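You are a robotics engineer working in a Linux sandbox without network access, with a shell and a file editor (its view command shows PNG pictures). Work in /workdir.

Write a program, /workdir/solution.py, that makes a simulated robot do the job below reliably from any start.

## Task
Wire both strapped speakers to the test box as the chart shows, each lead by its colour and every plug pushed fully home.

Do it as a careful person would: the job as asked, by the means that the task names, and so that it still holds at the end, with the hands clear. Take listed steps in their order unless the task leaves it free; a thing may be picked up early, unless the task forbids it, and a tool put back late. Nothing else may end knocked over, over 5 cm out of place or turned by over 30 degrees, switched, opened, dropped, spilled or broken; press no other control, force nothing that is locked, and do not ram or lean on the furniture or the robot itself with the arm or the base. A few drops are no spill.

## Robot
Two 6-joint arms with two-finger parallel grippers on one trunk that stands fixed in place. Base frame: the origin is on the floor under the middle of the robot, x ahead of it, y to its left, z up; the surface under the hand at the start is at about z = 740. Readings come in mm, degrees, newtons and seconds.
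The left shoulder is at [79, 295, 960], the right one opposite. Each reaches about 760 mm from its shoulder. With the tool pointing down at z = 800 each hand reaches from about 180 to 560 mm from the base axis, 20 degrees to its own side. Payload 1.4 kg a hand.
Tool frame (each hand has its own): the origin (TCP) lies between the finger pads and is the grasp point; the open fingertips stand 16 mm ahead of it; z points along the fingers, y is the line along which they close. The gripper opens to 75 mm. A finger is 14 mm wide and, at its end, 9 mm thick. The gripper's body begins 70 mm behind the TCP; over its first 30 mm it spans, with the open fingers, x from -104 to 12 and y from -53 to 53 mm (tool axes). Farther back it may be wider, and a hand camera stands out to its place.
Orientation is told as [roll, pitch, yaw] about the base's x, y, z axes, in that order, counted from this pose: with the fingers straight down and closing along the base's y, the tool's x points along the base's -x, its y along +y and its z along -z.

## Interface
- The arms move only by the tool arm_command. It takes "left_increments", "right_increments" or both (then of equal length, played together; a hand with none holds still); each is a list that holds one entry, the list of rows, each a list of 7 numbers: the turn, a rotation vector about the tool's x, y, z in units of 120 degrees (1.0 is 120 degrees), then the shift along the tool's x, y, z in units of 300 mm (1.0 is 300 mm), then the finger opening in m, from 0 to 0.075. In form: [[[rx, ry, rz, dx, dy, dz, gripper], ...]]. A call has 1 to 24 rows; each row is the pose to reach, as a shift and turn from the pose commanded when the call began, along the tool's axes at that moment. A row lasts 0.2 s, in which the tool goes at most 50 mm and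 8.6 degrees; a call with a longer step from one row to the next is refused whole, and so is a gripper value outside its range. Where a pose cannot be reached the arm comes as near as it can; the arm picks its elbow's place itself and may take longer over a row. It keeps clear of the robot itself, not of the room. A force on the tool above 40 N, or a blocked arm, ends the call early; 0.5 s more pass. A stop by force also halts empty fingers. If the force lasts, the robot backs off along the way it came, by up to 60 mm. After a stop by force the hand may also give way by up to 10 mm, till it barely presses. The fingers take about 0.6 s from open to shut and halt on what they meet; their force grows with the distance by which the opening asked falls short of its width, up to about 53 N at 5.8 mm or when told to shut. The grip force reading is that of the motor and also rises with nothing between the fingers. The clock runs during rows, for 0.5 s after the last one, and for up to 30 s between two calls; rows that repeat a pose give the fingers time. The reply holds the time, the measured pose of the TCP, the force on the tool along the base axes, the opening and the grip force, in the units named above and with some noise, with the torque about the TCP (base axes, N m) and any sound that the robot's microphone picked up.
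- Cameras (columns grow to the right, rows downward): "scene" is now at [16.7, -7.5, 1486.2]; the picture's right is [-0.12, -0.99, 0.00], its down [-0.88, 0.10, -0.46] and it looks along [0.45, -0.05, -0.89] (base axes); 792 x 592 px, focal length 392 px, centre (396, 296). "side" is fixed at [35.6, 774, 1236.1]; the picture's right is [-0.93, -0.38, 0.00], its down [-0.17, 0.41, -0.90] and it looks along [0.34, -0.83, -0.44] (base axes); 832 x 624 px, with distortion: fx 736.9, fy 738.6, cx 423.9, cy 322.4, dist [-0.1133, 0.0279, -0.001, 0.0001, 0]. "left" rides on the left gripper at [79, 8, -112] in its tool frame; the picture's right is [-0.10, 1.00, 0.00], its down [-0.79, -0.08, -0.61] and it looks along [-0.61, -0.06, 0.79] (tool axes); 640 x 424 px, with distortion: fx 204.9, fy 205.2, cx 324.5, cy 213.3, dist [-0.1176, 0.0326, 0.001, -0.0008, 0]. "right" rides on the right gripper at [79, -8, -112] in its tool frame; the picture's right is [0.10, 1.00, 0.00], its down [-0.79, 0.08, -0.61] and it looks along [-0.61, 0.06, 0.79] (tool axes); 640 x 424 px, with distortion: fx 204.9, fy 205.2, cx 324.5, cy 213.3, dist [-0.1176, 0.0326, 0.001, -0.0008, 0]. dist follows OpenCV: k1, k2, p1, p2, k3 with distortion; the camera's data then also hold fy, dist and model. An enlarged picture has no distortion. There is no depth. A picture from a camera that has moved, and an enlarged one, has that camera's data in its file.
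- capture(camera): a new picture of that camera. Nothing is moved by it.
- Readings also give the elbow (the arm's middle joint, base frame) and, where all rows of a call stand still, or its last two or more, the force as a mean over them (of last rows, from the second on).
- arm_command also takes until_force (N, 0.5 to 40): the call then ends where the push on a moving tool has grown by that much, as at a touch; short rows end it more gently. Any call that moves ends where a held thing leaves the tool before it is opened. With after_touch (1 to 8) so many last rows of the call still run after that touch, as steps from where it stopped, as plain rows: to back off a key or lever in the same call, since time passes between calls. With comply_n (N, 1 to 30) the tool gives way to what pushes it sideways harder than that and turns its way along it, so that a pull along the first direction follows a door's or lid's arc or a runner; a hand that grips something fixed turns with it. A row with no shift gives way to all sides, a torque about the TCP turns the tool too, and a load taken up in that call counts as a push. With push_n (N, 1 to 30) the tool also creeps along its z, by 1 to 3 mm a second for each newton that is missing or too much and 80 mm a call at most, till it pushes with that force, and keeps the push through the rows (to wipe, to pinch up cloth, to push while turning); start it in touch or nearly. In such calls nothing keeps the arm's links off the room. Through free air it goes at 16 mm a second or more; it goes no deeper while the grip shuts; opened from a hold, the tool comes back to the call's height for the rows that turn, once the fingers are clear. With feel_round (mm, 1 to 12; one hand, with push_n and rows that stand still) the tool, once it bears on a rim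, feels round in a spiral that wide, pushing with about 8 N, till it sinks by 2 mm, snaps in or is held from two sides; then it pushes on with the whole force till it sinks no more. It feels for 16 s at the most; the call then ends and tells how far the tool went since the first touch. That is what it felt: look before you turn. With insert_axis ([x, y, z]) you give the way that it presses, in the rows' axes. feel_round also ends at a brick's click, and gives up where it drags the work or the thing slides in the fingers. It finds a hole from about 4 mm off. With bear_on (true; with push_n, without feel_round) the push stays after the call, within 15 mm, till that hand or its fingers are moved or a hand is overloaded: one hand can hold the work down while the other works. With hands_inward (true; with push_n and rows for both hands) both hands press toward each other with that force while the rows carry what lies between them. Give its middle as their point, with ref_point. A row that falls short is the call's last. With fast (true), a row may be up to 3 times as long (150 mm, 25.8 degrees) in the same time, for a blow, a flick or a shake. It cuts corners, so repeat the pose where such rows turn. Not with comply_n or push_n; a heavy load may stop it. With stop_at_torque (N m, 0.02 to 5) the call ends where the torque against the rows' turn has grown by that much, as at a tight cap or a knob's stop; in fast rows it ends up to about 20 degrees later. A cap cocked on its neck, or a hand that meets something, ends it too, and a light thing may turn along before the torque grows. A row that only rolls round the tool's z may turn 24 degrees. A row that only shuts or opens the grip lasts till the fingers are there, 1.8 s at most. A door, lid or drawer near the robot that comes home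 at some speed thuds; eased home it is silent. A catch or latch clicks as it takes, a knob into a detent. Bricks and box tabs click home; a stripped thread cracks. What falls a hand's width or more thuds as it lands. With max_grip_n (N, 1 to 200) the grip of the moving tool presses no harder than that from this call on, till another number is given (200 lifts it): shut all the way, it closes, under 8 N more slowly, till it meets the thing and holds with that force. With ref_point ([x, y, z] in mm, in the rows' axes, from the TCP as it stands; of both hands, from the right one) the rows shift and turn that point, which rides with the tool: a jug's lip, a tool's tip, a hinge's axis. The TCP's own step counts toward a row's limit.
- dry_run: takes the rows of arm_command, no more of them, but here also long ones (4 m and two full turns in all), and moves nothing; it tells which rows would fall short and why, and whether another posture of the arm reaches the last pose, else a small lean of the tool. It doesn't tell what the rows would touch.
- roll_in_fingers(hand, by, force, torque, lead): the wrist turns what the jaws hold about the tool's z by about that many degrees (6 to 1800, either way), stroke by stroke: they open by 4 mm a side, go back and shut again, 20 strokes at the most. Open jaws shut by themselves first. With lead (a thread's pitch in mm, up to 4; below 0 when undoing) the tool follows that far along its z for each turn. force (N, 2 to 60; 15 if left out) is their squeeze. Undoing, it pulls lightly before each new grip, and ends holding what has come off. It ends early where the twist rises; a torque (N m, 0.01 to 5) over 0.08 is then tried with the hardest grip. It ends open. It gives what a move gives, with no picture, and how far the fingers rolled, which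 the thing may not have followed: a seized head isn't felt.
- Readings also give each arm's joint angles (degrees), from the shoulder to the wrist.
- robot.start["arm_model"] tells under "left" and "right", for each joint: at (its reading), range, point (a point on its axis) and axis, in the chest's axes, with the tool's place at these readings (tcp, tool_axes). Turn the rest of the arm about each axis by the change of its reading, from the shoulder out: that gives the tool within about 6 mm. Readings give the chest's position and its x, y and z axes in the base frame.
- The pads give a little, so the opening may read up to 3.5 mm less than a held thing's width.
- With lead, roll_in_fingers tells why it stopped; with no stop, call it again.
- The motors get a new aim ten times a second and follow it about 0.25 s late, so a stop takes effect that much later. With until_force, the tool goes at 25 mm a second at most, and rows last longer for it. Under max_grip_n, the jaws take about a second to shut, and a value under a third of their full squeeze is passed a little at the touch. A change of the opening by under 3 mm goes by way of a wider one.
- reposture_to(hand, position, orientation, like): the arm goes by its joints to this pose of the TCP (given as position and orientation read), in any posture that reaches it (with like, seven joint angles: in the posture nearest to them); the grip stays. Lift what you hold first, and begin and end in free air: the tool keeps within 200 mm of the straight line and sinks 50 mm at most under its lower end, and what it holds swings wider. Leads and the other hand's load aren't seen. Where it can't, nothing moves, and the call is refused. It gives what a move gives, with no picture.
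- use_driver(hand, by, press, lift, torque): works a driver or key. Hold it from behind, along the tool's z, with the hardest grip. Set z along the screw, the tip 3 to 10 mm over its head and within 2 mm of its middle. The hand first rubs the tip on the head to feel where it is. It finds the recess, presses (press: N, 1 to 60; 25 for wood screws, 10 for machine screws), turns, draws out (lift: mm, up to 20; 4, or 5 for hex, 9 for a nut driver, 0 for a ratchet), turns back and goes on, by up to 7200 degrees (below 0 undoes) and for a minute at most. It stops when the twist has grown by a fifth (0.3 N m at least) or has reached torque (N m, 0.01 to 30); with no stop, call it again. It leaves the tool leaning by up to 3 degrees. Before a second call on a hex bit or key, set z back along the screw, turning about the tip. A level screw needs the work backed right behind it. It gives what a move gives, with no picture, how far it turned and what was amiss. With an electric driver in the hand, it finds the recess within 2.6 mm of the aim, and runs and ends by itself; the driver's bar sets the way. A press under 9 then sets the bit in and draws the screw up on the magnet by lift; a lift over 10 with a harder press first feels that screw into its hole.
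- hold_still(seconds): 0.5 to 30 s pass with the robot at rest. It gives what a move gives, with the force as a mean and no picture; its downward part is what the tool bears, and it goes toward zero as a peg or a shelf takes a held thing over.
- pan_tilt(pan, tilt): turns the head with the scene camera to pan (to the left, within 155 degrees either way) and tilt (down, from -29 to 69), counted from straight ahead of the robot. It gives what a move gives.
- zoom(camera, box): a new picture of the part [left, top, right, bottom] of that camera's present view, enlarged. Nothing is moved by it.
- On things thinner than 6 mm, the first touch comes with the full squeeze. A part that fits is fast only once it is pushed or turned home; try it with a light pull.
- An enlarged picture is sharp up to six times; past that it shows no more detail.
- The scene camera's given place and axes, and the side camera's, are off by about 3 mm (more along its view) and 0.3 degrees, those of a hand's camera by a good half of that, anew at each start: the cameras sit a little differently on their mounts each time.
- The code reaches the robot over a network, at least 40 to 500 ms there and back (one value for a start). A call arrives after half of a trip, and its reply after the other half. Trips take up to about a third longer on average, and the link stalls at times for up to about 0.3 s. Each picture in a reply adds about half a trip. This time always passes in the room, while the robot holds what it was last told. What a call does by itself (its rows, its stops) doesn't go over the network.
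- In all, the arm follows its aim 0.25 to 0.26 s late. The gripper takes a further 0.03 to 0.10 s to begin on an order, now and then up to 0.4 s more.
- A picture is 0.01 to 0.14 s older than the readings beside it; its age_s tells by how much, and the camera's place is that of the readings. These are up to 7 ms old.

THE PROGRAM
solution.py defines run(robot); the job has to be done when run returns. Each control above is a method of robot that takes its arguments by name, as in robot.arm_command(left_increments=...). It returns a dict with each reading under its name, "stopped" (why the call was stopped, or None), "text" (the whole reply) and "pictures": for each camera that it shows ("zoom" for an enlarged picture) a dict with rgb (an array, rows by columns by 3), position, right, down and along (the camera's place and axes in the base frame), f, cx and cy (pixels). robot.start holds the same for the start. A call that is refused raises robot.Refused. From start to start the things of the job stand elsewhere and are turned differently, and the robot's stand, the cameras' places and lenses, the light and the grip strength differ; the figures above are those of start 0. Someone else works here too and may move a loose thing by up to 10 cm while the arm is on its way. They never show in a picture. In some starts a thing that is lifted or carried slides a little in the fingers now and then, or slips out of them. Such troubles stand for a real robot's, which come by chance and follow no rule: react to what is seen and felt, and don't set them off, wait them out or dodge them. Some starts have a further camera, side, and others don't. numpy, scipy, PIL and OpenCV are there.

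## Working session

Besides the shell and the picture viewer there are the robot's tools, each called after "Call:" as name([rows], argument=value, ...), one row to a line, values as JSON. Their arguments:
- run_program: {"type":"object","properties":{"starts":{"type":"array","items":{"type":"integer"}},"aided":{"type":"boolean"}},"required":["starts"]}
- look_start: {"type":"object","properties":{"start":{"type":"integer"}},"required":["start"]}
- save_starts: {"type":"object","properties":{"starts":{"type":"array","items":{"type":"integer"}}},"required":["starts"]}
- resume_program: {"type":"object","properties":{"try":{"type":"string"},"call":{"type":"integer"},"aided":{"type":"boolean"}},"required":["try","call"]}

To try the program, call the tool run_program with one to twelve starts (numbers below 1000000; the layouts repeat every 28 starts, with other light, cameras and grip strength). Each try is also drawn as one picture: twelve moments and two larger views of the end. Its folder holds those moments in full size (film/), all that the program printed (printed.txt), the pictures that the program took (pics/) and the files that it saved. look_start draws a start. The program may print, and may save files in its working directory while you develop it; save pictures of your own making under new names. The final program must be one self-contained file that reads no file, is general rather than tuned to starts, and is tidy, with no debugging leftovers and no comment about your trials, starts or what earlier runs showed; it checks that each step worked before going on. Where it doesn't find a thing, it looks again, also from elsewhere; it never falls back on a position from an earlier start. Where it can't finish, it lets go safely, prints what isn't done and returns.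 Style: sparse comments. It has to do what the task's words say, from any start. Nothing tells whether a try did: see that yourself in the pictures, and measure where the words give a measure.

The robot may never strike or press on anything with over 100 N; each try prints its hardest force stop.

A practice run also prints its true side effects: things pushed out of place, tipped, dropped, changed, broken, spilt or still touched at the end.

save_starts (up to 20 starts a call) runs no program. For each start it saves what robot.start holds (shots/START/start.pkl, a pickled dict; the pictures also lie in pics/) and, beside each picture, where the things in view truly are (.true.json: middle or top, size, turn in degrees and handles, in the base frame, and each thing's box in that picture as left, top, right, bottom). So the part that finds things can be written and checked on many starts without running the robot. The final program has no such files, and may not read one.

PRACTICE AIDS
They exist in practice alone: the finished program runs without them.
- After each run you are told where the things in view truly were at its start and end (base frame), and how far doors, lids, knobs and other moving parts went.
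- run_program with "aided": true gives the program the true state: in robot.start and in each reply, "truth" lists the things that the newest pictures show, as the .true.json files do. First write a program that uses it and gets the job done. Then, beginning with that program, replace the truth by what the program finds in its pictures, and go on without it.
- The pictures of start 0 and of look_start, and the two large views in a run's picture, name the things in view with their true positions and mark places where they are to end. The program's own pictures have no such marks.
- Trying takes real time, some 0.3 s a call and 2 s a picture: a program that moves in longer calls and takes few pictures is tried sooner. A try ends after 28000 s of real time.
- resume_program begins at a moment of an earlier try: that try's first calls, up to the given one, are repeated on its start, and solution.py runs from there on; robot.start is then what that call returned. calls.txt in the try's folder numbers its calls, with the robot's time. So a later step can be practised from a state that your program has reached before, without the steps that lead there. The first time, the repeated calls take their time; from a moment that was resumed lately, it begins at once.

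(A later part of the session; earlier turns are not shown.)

```bash
cd /workdir && cat src/a_geom.py src/b_bench.py
```

```text
"""Wire two speakers to a test box as the chart shows.

Lengths are in mm, angles in degrees, places in the robot's base frame.
"""
import functools
import itertools
from dataclasses import dataclass, replace

import cv2
import numpy as np
from scipy import ndimage
from scipy.optimize import least_squares
from scipy.spatial import ConvexHull, QhullError
from scipy.spatial.transform import Rotation

UP = np.array([0.0, 0.0, 1.0])
TOOL_DOWN = np.diag([-1.0, 1.0, -1.0])


# ---------------------------------------------------------------- geometry

def turn(vector):
    return cv2.Rodrigues(np.radians(np.asarray(vector, float)))[0]


def turn_vector(matrix):
    return Rotation.from_matrix(matrix).as_rotvec(degrees=True)


def frame(yaw, rise=0.0, roll=0.0):
    """Axes (ahead, left, up) of a thing that points along yaw and rises by rise."""
    return Rotation.from_euler("ZYX", [yaw, -rise, roll], degrees=True).as_matrix()


def heading(vector):
    return float(np.degrees(np.arctan2(vector[1], vector[0])))


def wrap(angle):
    return (angle + 180.0) % 360.0 - 180.0


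def unit(vector):
    return vector / np.linalg.norm(vector, axis=-1, keepdims=True)


def circle(count):
    angles = np.arange(count) * 2 * np.pi / count
    return np.stack([np.cos(angles), np.sin(angles)], -1)


class Pose:
    """A place p with axes R; a * b chains two poses, a(x) maps points."""

    def __init__(self, p=(0, 0, 0), R=np.eye(3)):
        self.p = np.array(p, float)
        self.R = np.array(R, float)

    def __call__(self, points):
        return np.asarray(points, float) @ self.R.T + self.p

    def __mul__(self, other):
        return Pose(self(other.p), self.R @ other.R)

    def inverse(self):
        return Pose(-self.R.T @ self.p, self.R.T)

    def shifted(self, offset):
        return Pose(self.p + offset, self.R)

    def nudged(self, step):
        """Shifted by step[:3] and turned by step[3:], both along its own axes."""
        return self * Pose(step[:3], turn(step[3:]))

    def toward(self, other, share):
        return Pose(self.p + share * (other.p - self.p),
                    self.R @ turn(share * turn_vector(self.R.T @ other.R)))

    def gap(self, other):
        return np.linalg.norm(other.p - self.p), np.linalg.norm(turn_vector(self.R.T @ other.R))


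class View:
    """A picture with its camera model."""

    def __init__(self, data):
        self.rgb = np.asarray(data["rgb"], np.float32)
        self.size = np.array(self.rgb.shape[1::-1], float)
        axes = np.stack([data["right"], data["down"], data["along"]], 1)
        self.pose = Pose(data["position"], Rotation.from_matrix(axes).as_matrix())
        self.f = np.array([data["f"], data.get("fy", data["f"])], float)
        self.c = np.array([data["cx"], data["cy"]], float)
        self.dist = data.get("dist")

    def project(self, points):
        local = (np.asarray(points, float) - self.pose.p) @ self.pose.R
        n = local[..., :2] / np.maximum(local[..., 2:], 1e-3)
        if self.dist is not None:
            k1, k2, p1, p2, k3 = self.dist
            u, v = n[..., 0], n[..., 1]
            r = np.minimum(u * u + v * v, 25.0)
            gain = 1 + r * (k1 + r * (k2 + r * k3))
            n = np.stack([u * gain + 2 * p1 * u * v + p2 * (r + 2 * u * u),
                          v * gain + p1 * (r + 2 * v * v) + 2 * p2 * u * v], -1)
        return n * self.f + self.c

    def inside(self, pixels, margin=0.0):
        return np.all((pixels >= margin) & (pixels <= self.size - 1 - margin), -1)

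    def box_around(self, points):
        pixels = self.project(points)
        low, high = np.maximum(pixels.min(0), 0), np.minimum(pixels.max(0), self.size)
        return [int(round(v)) for v in (*low, *high)]

    def box_at(self, point, times):
        half = self.size / times / 2
        middle = np.clip(self.project(point), half, self.size - half)
        return [int(round(v)) for v in (*(middle - half), *(middle + half))]


def sample(image, pixels):
    """Bilinear values of an image at pixels of any shape."""
    flat = np.clip(pixels, -10, 5000).astype(np.float32).reshape(-1, 2)
    padded = np.resize(flat, (-(-len(flat) // 512), 512, 2))
    values = cv2.remap(image, padded, None, cv2.INTER_LINEAR, borderMode=cv2.BORDER_REPLICATE)
    tail = image.shape[2:]
    return values.reshape(-1, *tail)[:len(flat)].reshape(pixels.shape[:-1] + tail)


def grid(first, second, third):
    return np.squeeze(np.stack(np.meshgrid(first, second, third, indexing="ij"), -1).astype(float))


# ---------------------------------------------------------------- sockets

TABLE_Z = 740.0
SOCKET_HEIGHT = 47.5
DISC_RADIUS = 8.0
SOCKETS = ["teal AUX", "teal DC IN", "LOW", "MID", "HIGH", "5 V", "9 V", "12 V",
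           "black AUX", "black DC IN"]
BOX_SOCKETS = np.array([120.0, 75.0, 30.0, -30.0, -75.0, -120.0])
DISC_SIGN = np.array([1, 1, -1, -1, -1, -1, -1, -1, 1, 1])


def disc_contrast(view, centres, axes, rank=2):
    """How well each centre fits a light (first result) or a dark socket disc."""
    grey = view.rgb.mean(2)
    ring = circle(12) @ axes[:, 1:].T
    inner = sample(grey, view.project(centres[..., None, :] + 5.8 * ring))
    outer = sample(grey, view.project(centres[..., None, :] + 10.2 * ring))
    contrast = np.sort((inner - outer) / (inner + outer + 8), -1)
    seen = view.inside(view.project(centres), 3)
    return {1: np.clip(contrast[..., rank], 0, 0.2) * seen,
            -1: np.clip(-contrast[..., -1 - rank], 0, 0.2) * seen}


def fit_disc(view, centre, axes, sign, reach=2.5, least=0.6):
    """Centre and radius of a socket's disc in the given plane, from its rim."""
    grey = cv2.GaussianBlur(view.rgb.mean(2), (0, 0), 0.7)
    spokes = circle(48)
    shape = np.array([0, 0, DISC_RADIUS, 0, 0], float)
    basis = np.c_[spokes, np.ones(48), spokes[:, 0] ** 2 - spokes[:, 1] ** 2, 2 * spokes.prod(1)]
    for span in (reach, 1.3):
        centre = centre + axes[:, 1:] @ shape[:2]
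        shape[:2] = 0
        radii = (basis @ shape)[:, None] + np.arange(-span, span + 0.01, 0.1)
        pixels = view.project(centre + (radii[..., None] * spokes[:, None]) @ axes[:, 1:].T)
        profile = sample(grey, pixels)
        slope = -sign * ndimage.gaussian_filter1d(profile, 2.0, axis=1, order=1)
        best = slope.argmax(1)
        near = np.abs(np.arange(radii.shape[1]) - best[:, None]) <= 5
        weight = np.maximum(slope - 0.5 * slope.max(1, keepdims=True), 1e-6) * near
        found = (weight * radii).sum(1) / weight.sum(1)
        strength = slope.max(1) / (profile.mean(1) + 5)
        usable = (strength > max(0.012, 0.4 * np.percentile(strength, 75))) & view.inside(pixels).all(1)
        usable &= (best > 0) & (best < radii.shape[1] - 1)
        if usable.mean() < least:
            return None
        prior = np.diag([0, 0, 0.1, 0.15, 0.15])
        shape = np.array([0, 0, DISC_RADIUS, 0, 0], float)
        for scale in (2.0, 1.0, 0.5, 0.3, 0.2, 0.2):
            trust = usable / (1 + ((found - basis @ shape) / scale) ** 2)
            shape = np.linalg.lstsq(np.r_[basis * trust[:, None], prior],
                                    np.r_[found * trust, prior[:, 2] * DISC_RADIUS], rcond=None)[0]
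    share = np.mean(usable & (np.abs(found - basis @ shape) < 0.3))
    if share < least or abs(shape[2] / DISC_RADIUS - 1) > 0.2:
        return None
    return centre + axes[:, 1:] @ shape[:2], shape[2] + shape[3]


@dataclass
class Bench:
    """The row of devices: origin amid the box's sockets, x into their fronts."""
    pose: Pose
    along: np.ndarray

    def socket(self, index):
        return self.pose([0, self.along[index], 0])

    def sockets(self):
        return self.pose(np.outer(self.along, [0, 1, 0]))


def find_bench(view):
    """Find the box by its row of six dark discs, then a pair of light ones on each side."""
    level = TABLE_Z + SOCKET_HEIGHT
    xs, ys = np.arange(380.0, 660.0), np.arange(-520.0, 521.0)
    score = disc_contrast(view, grid(xs, ys, level), np.eye(3), rank=3)
    score = {sign: ndimage.maximum_filter(s, 3) + s for sign, s in score.items()}
    best = (0.0,)
    for yaw in np.arange(-20, 20.1, 0.5):
        steps = np.outer(BOX_SOCKETS, frame(yaw)[:2, 1]).round().astype(int)
        total = sum(np.roll(score[-1], -step, (0, 1)) for step in steps)
        if total.max() > best[0]:
            best = (total.max(), yaw, np.unravel_index(total.argmax(), total.shape))
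    if best[0] < 0.7:
        return None
    pose = Pose([xs[best[2][0]], ys[best[2][1]], level], frame(best[1]))
    light = ndimage.maximum_filter(score[1], (9, 1))
    pairs = []
    for side in (1, -1):
        offsets = side * np.arange(170.0, 420.0)
        places = pose(np.outer(offsets, [0, 1, 0]))
        line = sample(light.astype(np.float32), np.c_[places[:, 1] - ys[0], places[:, 0] - xs[0]])
        line = ndimage.uniform_filter1d(line, 3)
        value, start, gap = max((np.sqrt(line[i] * line[i + gap]), i, gap)
                                for gap in range(48, 70) for i in range(len(line) - gap))
        if value < 0.06:
            return None
        pairs.append(sorted(offsets[[start, start + gap]], reverse=True))
    return Bench(pose, np.r_[pairs[0], BOX_SOCKETS, pairs[1]])


def refine_bench(bench, views):
    """Fit the row to the discs' rims in enlarged pictures. Also returns how far off the camera's place is."""
    found = {}
    for view, index in itertools.product(views, range(len(SOCKETS))):
        guess = bench.socket(index)
        if index in found or not view.inside(view.project(guess), 25):
            continue
        near = guess + grid(0, np.arange(-6, 6.1), np.arange(-9, 9.1)).reshape(-1, 3) @ bench.pose.R.T
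        score = disc_contrast(view, near, bench.pose.R)[DISC_SIGN[index]]
        if score.max() < 0.03:
            continue
        disc = fit_disc(view, np.average(near, 0, score ** 4), bench.pose.R, DISC_SIGN[index])
        if disc:
            ray = disc[0] - view.pose.p
            found[index] = view.pose.p + ray * (guess[2] - view.pose.p[2]) / ray[2]
    box = [i for i in found if DISC_SIGN[i] < 0]
    if len(box) < 3 or len(found) < 7:
        return None
    points = np.array(list(found.values()))
    slope, offset = np.polyfit(points[:, 1], points[:, 0], 1)
    pose = Pose([offset, 0, points[0, 2]], frame(-np.degrees(np.arctan(slope))))
    places = {i: pose.inverse()(p)[1] for i, p in found.items()}
    scale, middle = np.polyfit(bench.along[box], [places[i] for i in box], 1)
    along = bench.along.copy()
    for i in set(found) - set(box):
        along[i] = (places[i] - middle) / scale
    origin = pose([0, middle, 0])
    return Bench(Pose(origin, pose.R), along), (views[0].pose.p - origin) * (1 / scale - 1)


def match_sockets(view, bench, reach):
    """Indices and pixels of the sockets in a hand's picture, whose pose is off by up to reach."""
    ys, zs = np.arange(-420.0, 420.0, 1.5), np.arange(-reach - 15.0, reach + 15.1, 1.5)
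    plane = grid(0, ys, zs)
    score = disc_contrast(view, bench.pose(plane), bench.pose.R)
    peaks = []
    for sign, values in score.items():
        labels, count = ndimage.label(ndimage.binary_dilation(values > 0.05))
        peaks += [(sign, *plane[tuple(np.round(c).astype(int))][1:])
                  for c in ndimage.center_of_mass(values ** 2, labels, range(1, count + 1))]
    discs = [(sign, fit_disc(view, bench.pose([0, y, z]), bench.pose.R, sign)) for sign, y, z in peaks[:40]]
    discs = [(sign, *disc) for sign, disc in discs if disc]
    if not discs:
        return []
    signs = np.array([d[0] for d in discs])
    places = bench.pose.inverse()(np.array([d[1] for d in discs]))[:, 1:]
    foot = bench.pose.inverse()(view.pose.p)
    slack = reach * (1 + ((bench.along - foot[1]) / foot[0]) ** 2 * 0.6)
    offsets = places[None] - np.c_[bench.along, np.zeros(len(SOCKETS))][:, None]
    allowed = (DISC_SIGN[:, None] == signs) & (np.linalg.norm(offsets, axis=2) < slack[:, None])
    candidates = list(zip(*np.nonzero(allowed)))

    # To first order a wrong camera pose bends the row like this; keep the largest set that agrees.
    u = (bench.along - foot[1]) / foot[0]
    zero = np.zeros_like(u)
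    bend = np.stack([np.c_[u ** 0, zero, 0.7 * u, zero, 0.7 * u * u],
                     np.c_[zero, u ** 0, zero, 0.7 * u, zero]], 1) * reach / 2
    best = (-np.inf, [])
    for seed in itertools.chain(itertools.combinations(candidates, 1), itertools.combinations(candidates, 2)):
        chosen = list(seed)
        if len({i for i, _ in chosen}) < len(chosen) or len({j for _, j in chosen}) < len(chosen):
            continue
        while True:
            rows = np.concatenate([bend[i] / (1 + u[i] ** 2) for i, _ in chosen])
            seen = np.concatenate([offsets[i, j] / (1 + u[i] ** 2) for i, j in chosen])
            spread = np.linalg.inv(rows.T @ rows + np.eye(5))
            state = spread @ rows.T @ seen
            cost = np.sum((rows @ state - seen) ** 2) + state @ state
            best = max(best, (10 * len(chosen) - cost, list(chosen)))
            misses = []
            for i, j in candidates:
                if all(i != a and j != b for a, b in chosen):
                    miss = offsets[i, j] - bend[i] @ state
                    room = bend[i] @ spread @ bend[i].T + np.eye(2) * (1 + u[i] ** 2) ** 2
                    misses.append((miss @ np.linalg.solve(room, miss), i, j))
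            if not misses or min(misses)[0] > 10:
                break
            chosen.append(min(misses)[1:])
    return [(i, view.project(discs[j][1])) for i, j in best[1]]
```

```bash
cd /workdir && cat src/c_plug.py src/e_grip.py
```

```text
# ---------------------------------------------------------------- plugs

# Hue, its tolerance and the least saturation of each lead's colour.
COLOURS = {"red": (3, 13, 0.45), "yellow": (46, 9, 0.58), "green": (130, 28, 0.34), "blue": (223, 16, 0.42)}
BODY = np.array([14.0, 7.0, 7.0])
BODY_ROUNDING = 3.0
SLEEVE = [(-14.0, 4.4), (-24.0, 2.8)]
AUDIO_PIN, POWER_PIN = 14.0, 10.0
CHART_DOTS = np.array([0, 0.11, 0.25, 0.35, 0.45, 0.55, 0.65, 0.75, 0.89, 1])
CHART_WIDTH = 350.0


def colour_mask(rgb, colour):
    hue, tolerance, saturation = COLOURS[colour]
    hsv = cv2.cvtColor(np.asarray(rgb, np.float32).reshape(-1, 1, 3), cv2.COLOR_RGB2HSV).reshape(rgb.shape)
    return ((np.abs(wrap(hsv[..., 0] - hue)) < tolerance) & (hsv[..., 1] > saturation)
            & (hsv[..., 1] * hsv[..., 2] > 12))


def read_chart(view, distance):
    """The colour of each wired socket, from the chart's row of ten dots."""
    rgb = cv2.GaussianBlur(view.rgb, (0, 0), 1.0)
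    width = CHART_WIDTH * view.f[0] / distance
    dots = []
    for colour in COLOURS:
        depth = cv2.distanceTransform(colour_mask(rgb, colour).astype(np.uint8), cv2.DIST_L2, 5)
        peaks = (depth == ndimage.maximum_filter(depth, int(width / 15))) & (abs(depth / width - 0.023) < 0.011)
        labels, count = ndimage.label(ndimage.binary_dilation(peaks, iterations=3))
        dots += [(c[1], c[0], colour) for c in ndimage.center_of_mass(peaks, labels, range(1, count + 1))]
    dots.sort()
    places = np.array([dot[:2] for dot in dots])
    for first, last in itertools.combinations(places, 2):
        misses = np.linalg.norm((first + np.outer(CHART_DOTS, last - first))[:, None] - places, axis=2)
        chart = {i: dots[row.argmin()][2] for i, row in enumerate(misses) if row.min() < 0.025 * width}
        if sorted(chart.values()) == sorted(2 * list(COLOURS)) and all(i in chart for i in np.nonzero(DISC_SIGN > 0)[0]):
            return chart
    return None


def lead_masks(view):
    """For each lead a mask of two layers: where it shows, and where another lead may hide it."""
    rgb = cv2.GaussianBlur(view.rgb, (0, 0), 0.6)
    masks = {colour: colour_mask(rgb, colour).astype(np.uint8) for colour in COLOURS}
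    rim = cv2.getStructuringElement(cv2.MORPH_ELLIPSE, (5, 5))
    return {colour: np.dstack([mask, cv2.dilate(sum(masks.values()) - mask, rim) > mask]).astype(np.float32)
            for colour, mask in masks.items()}


def plug_parts():
    """Surface points of a plug's body and of the sleeve behind it; x runs toward the pin."""
    steps = np.radians(np.arange(0, 91, 15))
    corner = np.array([[np.cos(a), np.sin(a) * np.cos(b), np.sin(a) * np.sin(b)] for a in steps for b in steps])
    corner = BODY - BODY_ROUNDING + BODY_ROUNDING * corner
    body = np.concatenate([corner * signs for signs in itertools.product((1, -1), repeat=3)])
    return body, np.concatenate([np.c_[np.full(20, x), r * circle(20)] for x, r in SLEEVE])


PLUG_PARTS = plug_parts()


def plug_outline(view, pose):
    """Points of the plug that lie on its outline in the view, with the outline's normals."""
    hulls = [ConvexHull(view.project(pose(part))) for part in PLUG_PARTS]
    points, normals = [], []
    for part, hull, other in zip(PLUG_PARTS, hulls, hulls[::-1]):
        loop = np.r_[hull.vertices, hull.vertices[0]]
        run = np.r_[0, np.cumsum(np.linalg.norm(np.diff(hull.points[loop], axis=0), axis=1))]
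        at = np.arange(0, run[-1] - 1e-6, hulls[0].area / 120)
        edge = np.searchsorted(run, at, "right") - 1
        share = ((at - run[edge]) / (run[edge + 1] - run[edge]))[:, None]
        places = part[loop[edge]] * (1 - share) + part[loop[edge + 1]] * share
        along = unit(hull.points[loop[edge + 1]] - hull.points[loop[edge]])
        outside = (view.project(pose(places)) @ other.equations[:, :2].T + other.equations[:, 2]).max(1)
        keep = (outside > hulls[0].area / 100) & (places[:, 0] > SLEEVE[1][0] + 0.5)
        points.append(places[keep])
        normals.append(np.c_[along[:, 1], -along[:, 0]][keep])
    return np.concatenate(points), np.concatenate(normals)


def tint(rgb, colour):
    """How strongly each pixel leans toward a colour: 0 for grey, 1 for the pure hue."""
    pure = cv2.cvtColor(np.float32([[[COLOURS[colour][0], 1, 1]]]), cv2.COLOR_HSV2RGB)[0, 0]
    pure -= pure.mean()
    along = rgb @ pure / (pure @ pure)
    across = np.linalg.norm(rgb - rgb.mean(-1, keepdims=True) - along[..., None] * pure, axis=-1)
    return np.maximum(along - 0.7 * across, 0) / (rgb.max(-1) + 12)


def outline_edges(view, colour, pixels, normals, reach, glare):
    """How far out along each normal the plug's edge lies, and how clear that edge is."""
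    steps = np.arange(-reach - 2, reach + 2.01, 0.5)
    lines = pixels[:, None] + steps[:, None] * normals[:, None]
    side = normals[:, None, ::-1] * [1, -1]
    profile = np.mean([sample(view.rgb, lines + k * side) for k in (-1, 0, 1)], 0)
    tints, logs = tint(profile, colour), np.log(profile + 15)
    inner, outer = tints[:, :-8], tints[:, 8:]
    coloured = (np.clip((inner - outer) / (0.5 * inner + 0.05), 0, 1)
                * np.clip(inner / COLOURS[colour][2] * 4 - 1, 0, 1))
    clear = (np.tanh(np.linalg.norm(logs[:, 6:-2] - logs[:, 2:-6], axis=2) / 0.5)
             * np.maximum(coloured, 0.6 * glare[:, None]) * view.inside(lines[:, 8:]))
    best = (clear * np.exp(-0.5 * (steps[4:-4] / reach) ** 2)).argmax(1)
    found = steps[4:-4][best]
    change = np.linalg.norm(np.diff((profile / 255) ** 2.2, axis=1), axis=2) ** 2 + 1e-12
    between = (steps[1:] + steps[:-1]) / 2
    for _ in range(2):
        weight = change * np.exp(-0.5 * ((between - found[:, None]) / 1.3) ** 2)
        found = (weight * between).sum(1) / weight.sum(1)
    return found, clear[np.arange(len(best)), best]


def fit_plug(view, colour, start, prior, spread, reach=4.0):
    """Fit a plug's outline. spread says how far each of its six freedoms may lie from prior.

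    Returns the pose and the share of the outline that was found in place.
    """
    pose = start
    per_mm = view.f[0] / ((pose.p - view.pose.p) @ view.pose.R[:, 2])
    floor = max(0.6, 0.12 * per_mm)
    for span in reach * per_mm * np.array([1, 1, 0.6, 0.4, 0.25, 0.15, 0.1, 0.1]):
        points, normals = plug_outline(view, pose)
        pixels = view.project(pose(points))
        # Seen at a low angle, the plug's top mirrors what lies ahead and loses its colour.
        eye = unit(pose.inverse()(view.pose.p))
        glare = (points[:, 0] > 0) & (points[:, 2] > BODY[2] - 1) & (0 < eye[2] < 0.35)
        offsets, clear = outline_edges(view, colour, pixels, normals, max(span, 2.0), glare)
        found = clear > 0.08
        if found.sum() < 15:
            return pose, 0.0
        slopes = np.stack([((view.project(pose.nudged(0.05 * e)(points)) - pixels) * normals).sum(1) / 0.05
                           for e in np.eye(6)], 1)[found]
        away = np.r_[(prior.p - pose.p) @ pose.R, turn_vector(pose.R.T @ prior.R)]
        scale = max(span / 3, floor)
        step = np.zeros(6)
        for _ in range(4):
            trust = np.sqrt(clear[found] / (1 + ((offsets[found] - slopes @ step) / scale) ** 2)) / (1.5 * scale)
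            step = np.linalg.lstsq(np.r_[slopes * trust[:, None], np.diag(1 / np.array(spread))],
                                   np.r_[offsets[found] * trust, away / spread], rcond=None)[0]
        pose = pose.nudged(step)
    return pose, np.sum(np.abs(offsets[found] - slopes @ step) < 2.2 * floor) / len(points)


def fit_lying(view, colour, start, spread, reach):
    """Fit a plug on the table, where a twisted cord may hold it rolled onto an edge."""
    pose, share = fit_plug(view, colour, start, start, spread, reach)
    if share > 0.8:
        return pose, share
    rolled = [start * Pose(R=frame(0, 0, roll)) for roll in (25, 45, 65)]
    fits = [fit_plug(view, colour, pose, pose, np.add(spread, [0, 0, 0, 5, 0, 0]), reach) for pose in rolled]
    best = max(fits, key=lambda fit: fit[1])
    return best if best[1] > share + 0.12 else (pose, share)


def plug_likeness(view, mask, centres, axes):
    """How like a plug the mask looks at each centre, from 0 to 1."""
    def shares(points):
        return np.moveaxis(sample(mask, view.project(centres[:, None] + points @ axes.T)).mean(1), -1, 0)

    across = np.linalg.svd(((centres.mean(0) - view.pose.p) @ axes)[None])[2][1:]
    flat = PLUG_PARTS[0] @ across.T
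    hull = ConvexHull(flat)
    rays = circle(20) @ np.linalg.cholesky(np.cov(flat.T)).T
    rim = rays * (-hull.equations[:, 2] / np.maximum(rays @ hull.equations[:, :2].T, 1e-9)).min(1)[:, None]
    body = shares(np.r_[rim - 1.8 * unit(rim), 0.4 * rim[::4]] @ across)
    around = shares((rim + 2.2 * unit(rim)) @ across)
    sleeve = shares(np.r_[grid([-16, -19, -22], [-2, 2], 0).reshape(-1, 3), grid([-25, -28, -31], 0, 0)])
    return ((body[0] + 0.8 * body[1]) ** 2 * np.minimum(body[0] / 0.55, 1) * (1 - 0.7 * around[0])
            * (0.3 + 0.7 * sleeve[0] + 0.45 * sleeve[1]))


def level_plugs(view, mask, xs, ys, z=TABLE_Z + BODY[2], yaws=range(0, 360, 10)):
    """Likeness and pose of each plug that lies level at height z, the likeliest first."""
    plane = grid(xs, ys, z)
    pixels = view.project(plane)
    own, hidden = np.moveaxis(sample(mask, pixels) * view.inside(pixels)[..., None], -1, 0)
    depth = cv2.distanceTransform(np.pad(own + hidden > 0.5, 1).astype(np.uint8), cv2.DIST_L2, 5)[1:-1, 1:-1]
    labels, count = ndimage.label((depth > 4.0) & (ndimage.uniform_filter(own, 15) > 0.35))
    plugs = []
    for label in np.argsort(-np.bincount(labels.ravel())[1:])[:10] + 1:
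        centres = plane[labels == label]
        centres = centres[::1 + len(centres) // 700]
        scores = np.array([plug_likeness(view, mask, centres, frame(yaw)) for yaw in yaws])
        for _ in range(2):
            way, place = np.unravel_index(scores.argmax(), scores.shape)
            if scores[way, place] > 0.3:
                plugs.append((scores[way, place], Pose(centres[place], frame(yaws[way]))))
            scores[:, np.linalg.norm(centres - centres[place], axis=1) < 13] = 0
    return sorted(plugs, key=lambda plug: -plug[0])


def fit_cord(view, mask, place):
    """The pose of a cord where it runs nearest to place, or None."""
    poses = [place * Pose([0, y, 0], frame(yaw)) for y in np.arange(-9, 9.1, 0.5) for yaw in range(-20, 21, 5)]
    strip = grid(np.arange(-8, 9, 2), [-4, -1.7, 0, 1.7, 4], -2)
    shares = sample(mask[..., 0], view.project(np.array([pose(strip) for pose in poses]))).mean(1)
    scores = shares @ [-0.3, 0.33, 0.33, 0.33, -0.3] - np.array([place.gap(pose) for pose in poses]) @ [0.025, 0.003]
    note('cord', pstr(place.inverse() * poses[scores.argmax()]), scores.max().round(2))  #dev
    return poses[scores.argmax()] if scores.max() > 0.3 else None


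def snared(view, colour, plug):
    """Whether another lead crosses a held plug where the fingers are."""
    across = np.arange(-6, 6.1)
    return sample(lead_masks(view)[colour][..., 1], view.project(plug(grid(-8, across, across)))).mean() > 0.08


def draped(view, plug):
    """Whether a cord hangs over a held plug's pin: it then shows, near and thick, on both sides."""
    angles = np.radians(np.linspace(55, 115, 60))
    arcs = np.array([plug(np.c_[np.full(60, 16), side * radius * np.sin(angles), -radius * np.cos(angles)])
                     for side in (1, -1) for radius in (27, 33)])
    return any(sample(mask[..., 0], view.project(arcs)).mean(1).min() > 0.05 for mask in lead_masks(view).values())


class Track:
    """A level plug's pose from several sightings, each of which tells little along its line of sight."""

    def __init__(self, pose):
        self.pose, self.doubt = pose, np.diag([6.0, 6.0, 2.5]) ** 2

    def add(self, view, seen):
        ray = unit(seen.p - view.pose.p)
        gain = self.doubt @ np.linalg.inv(self.doubt + 0.3 * np.eye(3) + 25 * np.outer(ray, ray))
        self.pose = Pose(self.pose.p + gain @ (seen.p - self.pose.p), frame(heading(seen.R[:, 0])))
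        self.doubt += 0.5 * np.eye(3) - gain @ self.doubt


# ---------------------------------------------------------------- grips and free room

FINGER = np.array([[7, 16], [-7, 16], [-32, 6], [-51, -12], [-75, -50], [-98, -53], [-98, -70], [12, -70]], float)
PAD = np.array([0.0, 0.0, 12.0])
PLATE_X = 138.0
CORD_PLACES = (-34, -52, -76, -106)
LEAD_LENGTH = 645.0


def loop_points(corners, step=4.0):
    corners = np.asarray(corners, float)
    return np.concatenate([np.linspace(a, b, int(np.linalg.norm(b - a) / step) + 1, endpoint=False)
                           for a, b in zip(corners, np.roll(corners, -1, 0))])


@functools.lru_cache(None)
def hand_points(opening):
    """Points on the edges of the fingers, the gripper's body, its camera and the wrist."""
    def slices(edge, ys):
        return [np.c_[edge[:, 0], y + 0 * edge[:, 0], edge[:, 1]] for y in ys]

    finger = loop_points(FINGER)
    thickness = np.interp(finger[:, 1], [-50, 16], [15.5, 9])
    return np.concatenate(
        slices(finger, [sign * (opening / 2 + k * thickness) for sign in (1, -1) for k in (0, 0.5, 1)])
        + slices(loop_points([[12, -70], [-104, -70], [-104, -100], [12, -100]], 8), np.linspace(-52, 52, 11))
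        + slices([79, -112] + 16 * circle(12), np.linspace(-21, 21, 5))
        + slices(loop_points([[35, -100], [-35, -100], [-35, -200], [35, -200]], 15), (-35, 0, 35)))


@dataclass(frozen=True)
class Grip:
    """How the open hand stands to a lying plug before it shuts, on its body or on the cord behind it."""
    tilt: float = 46.0
    roll: float = 0.0
    swing: float = 0.0
    opening: float = 34.0
    aside: float = 0.0
    ahead: float = -9.0
    rise: float = 0.0

    def pose(self):
        axes = frame(self.swing, 0, self.roll) @ tool(0, self.tilt)
        place = np.array([self.ahead, self.aside, 0]) - axes @ PAD
        place[2] = 1.2 + self.rise - BODY[2] - (hand_points(self.opening) @ axes[2]).min()
        return Pose(place, axes)

    @property
    def held(self):
        """The plug's pose in the hand once the fingers have drawn it straight."""
        return replace(self, swing=180 * round(self.swing / 180), aside=0).pose.inverse()

    @property
    def on_cord(self):
        return self.ahead in CORD_PLACES

    @property
    def fits_socket(self):
        """Only a level hand, far back on the plug, stays off the device's front."""
        return replace(self, opening=Grip.opening, rise=0) == Grip()

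    @property
    def cost(self):
        place = 0.4 - self.ahead / 120 if self.on_cord else abs(self.ahead + 3) / 40
        return (place + 0.6 * (not self.fits_socket) + (46 - self.tilt) / 150 + abs(self.roll) / 14 + self.rise / 14
                + abs(self.aside) / 15 + min(abs(self.swing) / 30, 1.2) + 0.2 * (self.opening < 30))


def all_grips():
    spans = [(34, 0), (25, 0), (50, 9), (50, -9), (75, 24), (75, -24)]
    grips = [Grip(tilt, roll, swing, opening, aside, ahead, rise)
             for tilt, (roll, rise), swing, (opening, aside), ahead
             in itertools.product((46, 23, 0), [(0, 0), (0, 5), (9, 0), (-9, 0), (17, 0), (-17, 0)],
                                  (0, 20, -20, 180), spans, (-9, -2, 7))
             if (opening + 9) * np.sin(np.radians(abs(roll))) < 10]
    return grips + [Grip(tilt, 0, swing, opening, 0, ahead) for tilt, swing, opening, ahead
                    in itertools.product((46, 23, 0), (0, 180), (20, 13), CORD_PLACES)]


GRIPS = all_grips()
PINCHES = [grip for grip in GRIPS if grip.ahead == CORD_PLACES[0]]


class Ground:
    """A map of the table: how high things stand on it and where cords lie."""
    XS, YS = np.arange(100.0, 760.0, 2), np.arange(-640.0, 640.0, 2)

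    def __init__(self, bench, seated, loose, sights):
        plane = grid(self.XS, self.YS, TABLE_Z + 3)
        x, y, _ = np.moveaxis(bench.pose.inverse()(plane), -1, 0)
        heights = 160.0 * (plane[..., 0] < PLATE_X)
        along = bench.along
        for left, right, top in ((along[0] + 45, along[1] - 45, 92), (155, -155, 98),
                                 (along[8] + 55, along[9] - 55, 102)):
            heights[(x > 0) & (y < left) & (y > right)] = top
        self.leads = {colour: np.zeros(heights.shape, np.float32) for colour in COLOURS}
        for (view, masks), colour in itertools.product(sights, COLOURS):
            mask, pixels = masks[colour][..., 0].copy(), view.project(plane)
            for plug in loose[colour]:
                outline = view.project(plug(PLUG_PARTS[0] * [1.1, 1.2, 1.2])).round().astype(np.int32)
                cv2.fillConvexPoly(mask, cv2.convexHull(outline), 0)
            seen = sample(mask, pixels) * (view.inside(pixels) & (heights == 0))
            self.leads[colour] = np.maximum(self.leads[colour], seen)
        for index in seated:
            heights = np.maximum(heights, np.interp(-x, [42, 110], [55, 0]) * (np.abs(y - along[index]) < 8))
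        self.plugs = np.zeros(heights.shape, np.float32)
        for plug in sum(loose.values(), []):
            self.plugs[np.all(np.abs(plug.inverse()(plane)) < BODY + 1.5, -1)] = 2 * BODY[2]
        self.cords = {colour: plane[ndimage.uniform_filter(layer, 5) > 0.3][::4, :2] for colour, layer in self.leads.items()}
        self.litter = np.max(list(self.leads.values()), 0) + 0.4 * self.plugs
        self.tight = np.maximum(ndimage.maximum_filter(heights, 3), self.plugs).astype(np.float32)
        self.roomy = np.max([ndimage.maximum_filter(heights * 1.04, 7), self.plugs,
                             ndimage.maximum_filter(heights * 1.06 * (x > 0), 11)], 0).astype(np.float32)

    def at(self, layer, points):
        return sample(layer, (points[..., 1::-1] - [self.YS[0], self.XS[0]]) / 2)

    def headroom(self, layer, pose, opening):
        points = pose(hand_points(opening))
        return np.min(points[:, 2] - TABLE_Z - self.at(layer, points))

    def clears(self, layer, pose, opening):
        return self.headroom(layer, pose, opening) >= 0

    def clutter(self, plugs, grip):
        """Area of cord, in square centimetres, that the fingers would sweep at each plug; other plugs count more."""
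        length, free = (8, 4) if grip.on_cord else (10, 9.5)
        span = np.arange(-grip.opening / 2 - 10, grip.opening / 2 + 10.1, 2) + grip.aside
        patch = grid(np.arange(-length, length + 0.1, 2) + grip.ahead, span[np.abs(span) > free], 0).reshape(-1, 3)
        return 0.04 * self.at(self.litter, np.array([plug(patch) for plug in plugs])).sum(-1)

    def crossing(self, colour, plug, middle, half):
        """From 0 to 1: how surely a cord lies across this stretch of a plug; its own shows only on the pin."""
        points = grid(np.arange(-half, half + 1, 2) + middle, np.arange(-8, 9, 2), 0)
        cover = sum(self.at(layer, plug(points)) * ((lead != colour) | (points[..., 0] > BODY[0] + 3))
                    for lead, layer in self.leads.items())
        return min(cover.mean() * half / 1.6, 1)

    def trace(self, colour, plug, length):
        """Follow a plug's cord. Returns its pose at each place behind the plug where it shows."""
        pose, bends, found = plug * Pose([-28, 0, 0]), np.arange(-28, 29, 4), {}
        strip = grid(-np.arange(2, 15, 2), [-1.2, 0, 1.2], 0)
        for place in range(-34, -length - 1, -6):
            options = [pose * Pose(R=frame(bend)) for bend in bends]
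            shares = self.at(self.leads[colour], np.array([option(strip) for option in options])).mean((1, 2))
            best = np.argmax(shares - np.abs(bends) / 150)
            pose = options[best] * Pose([-6, 0, 0])
            if shares[best] > 0.55:
                found[place] = pose
        return found

    def cord_end(self, colour, avoid):
        """Where a cord passes out of sight, away from the given places: a guess at a plug that wasn't found."""
        mask, plane = self.leads[colour], grid(self.XS, self.YS, TABLE_Z + BODY[2])
        pull = np.stack([ndimage.gaussian_filter(mask, 6, order) for order in ((1, 0), (0, 1))], -1)
        score = np.linalg.norm(pull, axis=2) / (ndimage.gaussian_filter(mask, 6) + 0.03) * (mask > 0.6)
        for place in avoid:
            score *= np.clip(np.linalg.norm((plane - place)[..., :2], axis=2) / 80, 0.1, 1) ** 2
        best = np.unravel_index(score.argmax(), score.shape)
        return Pose(plane[best], frame(heading(-pull[best]))) * Pose([22, 0, 0])
```

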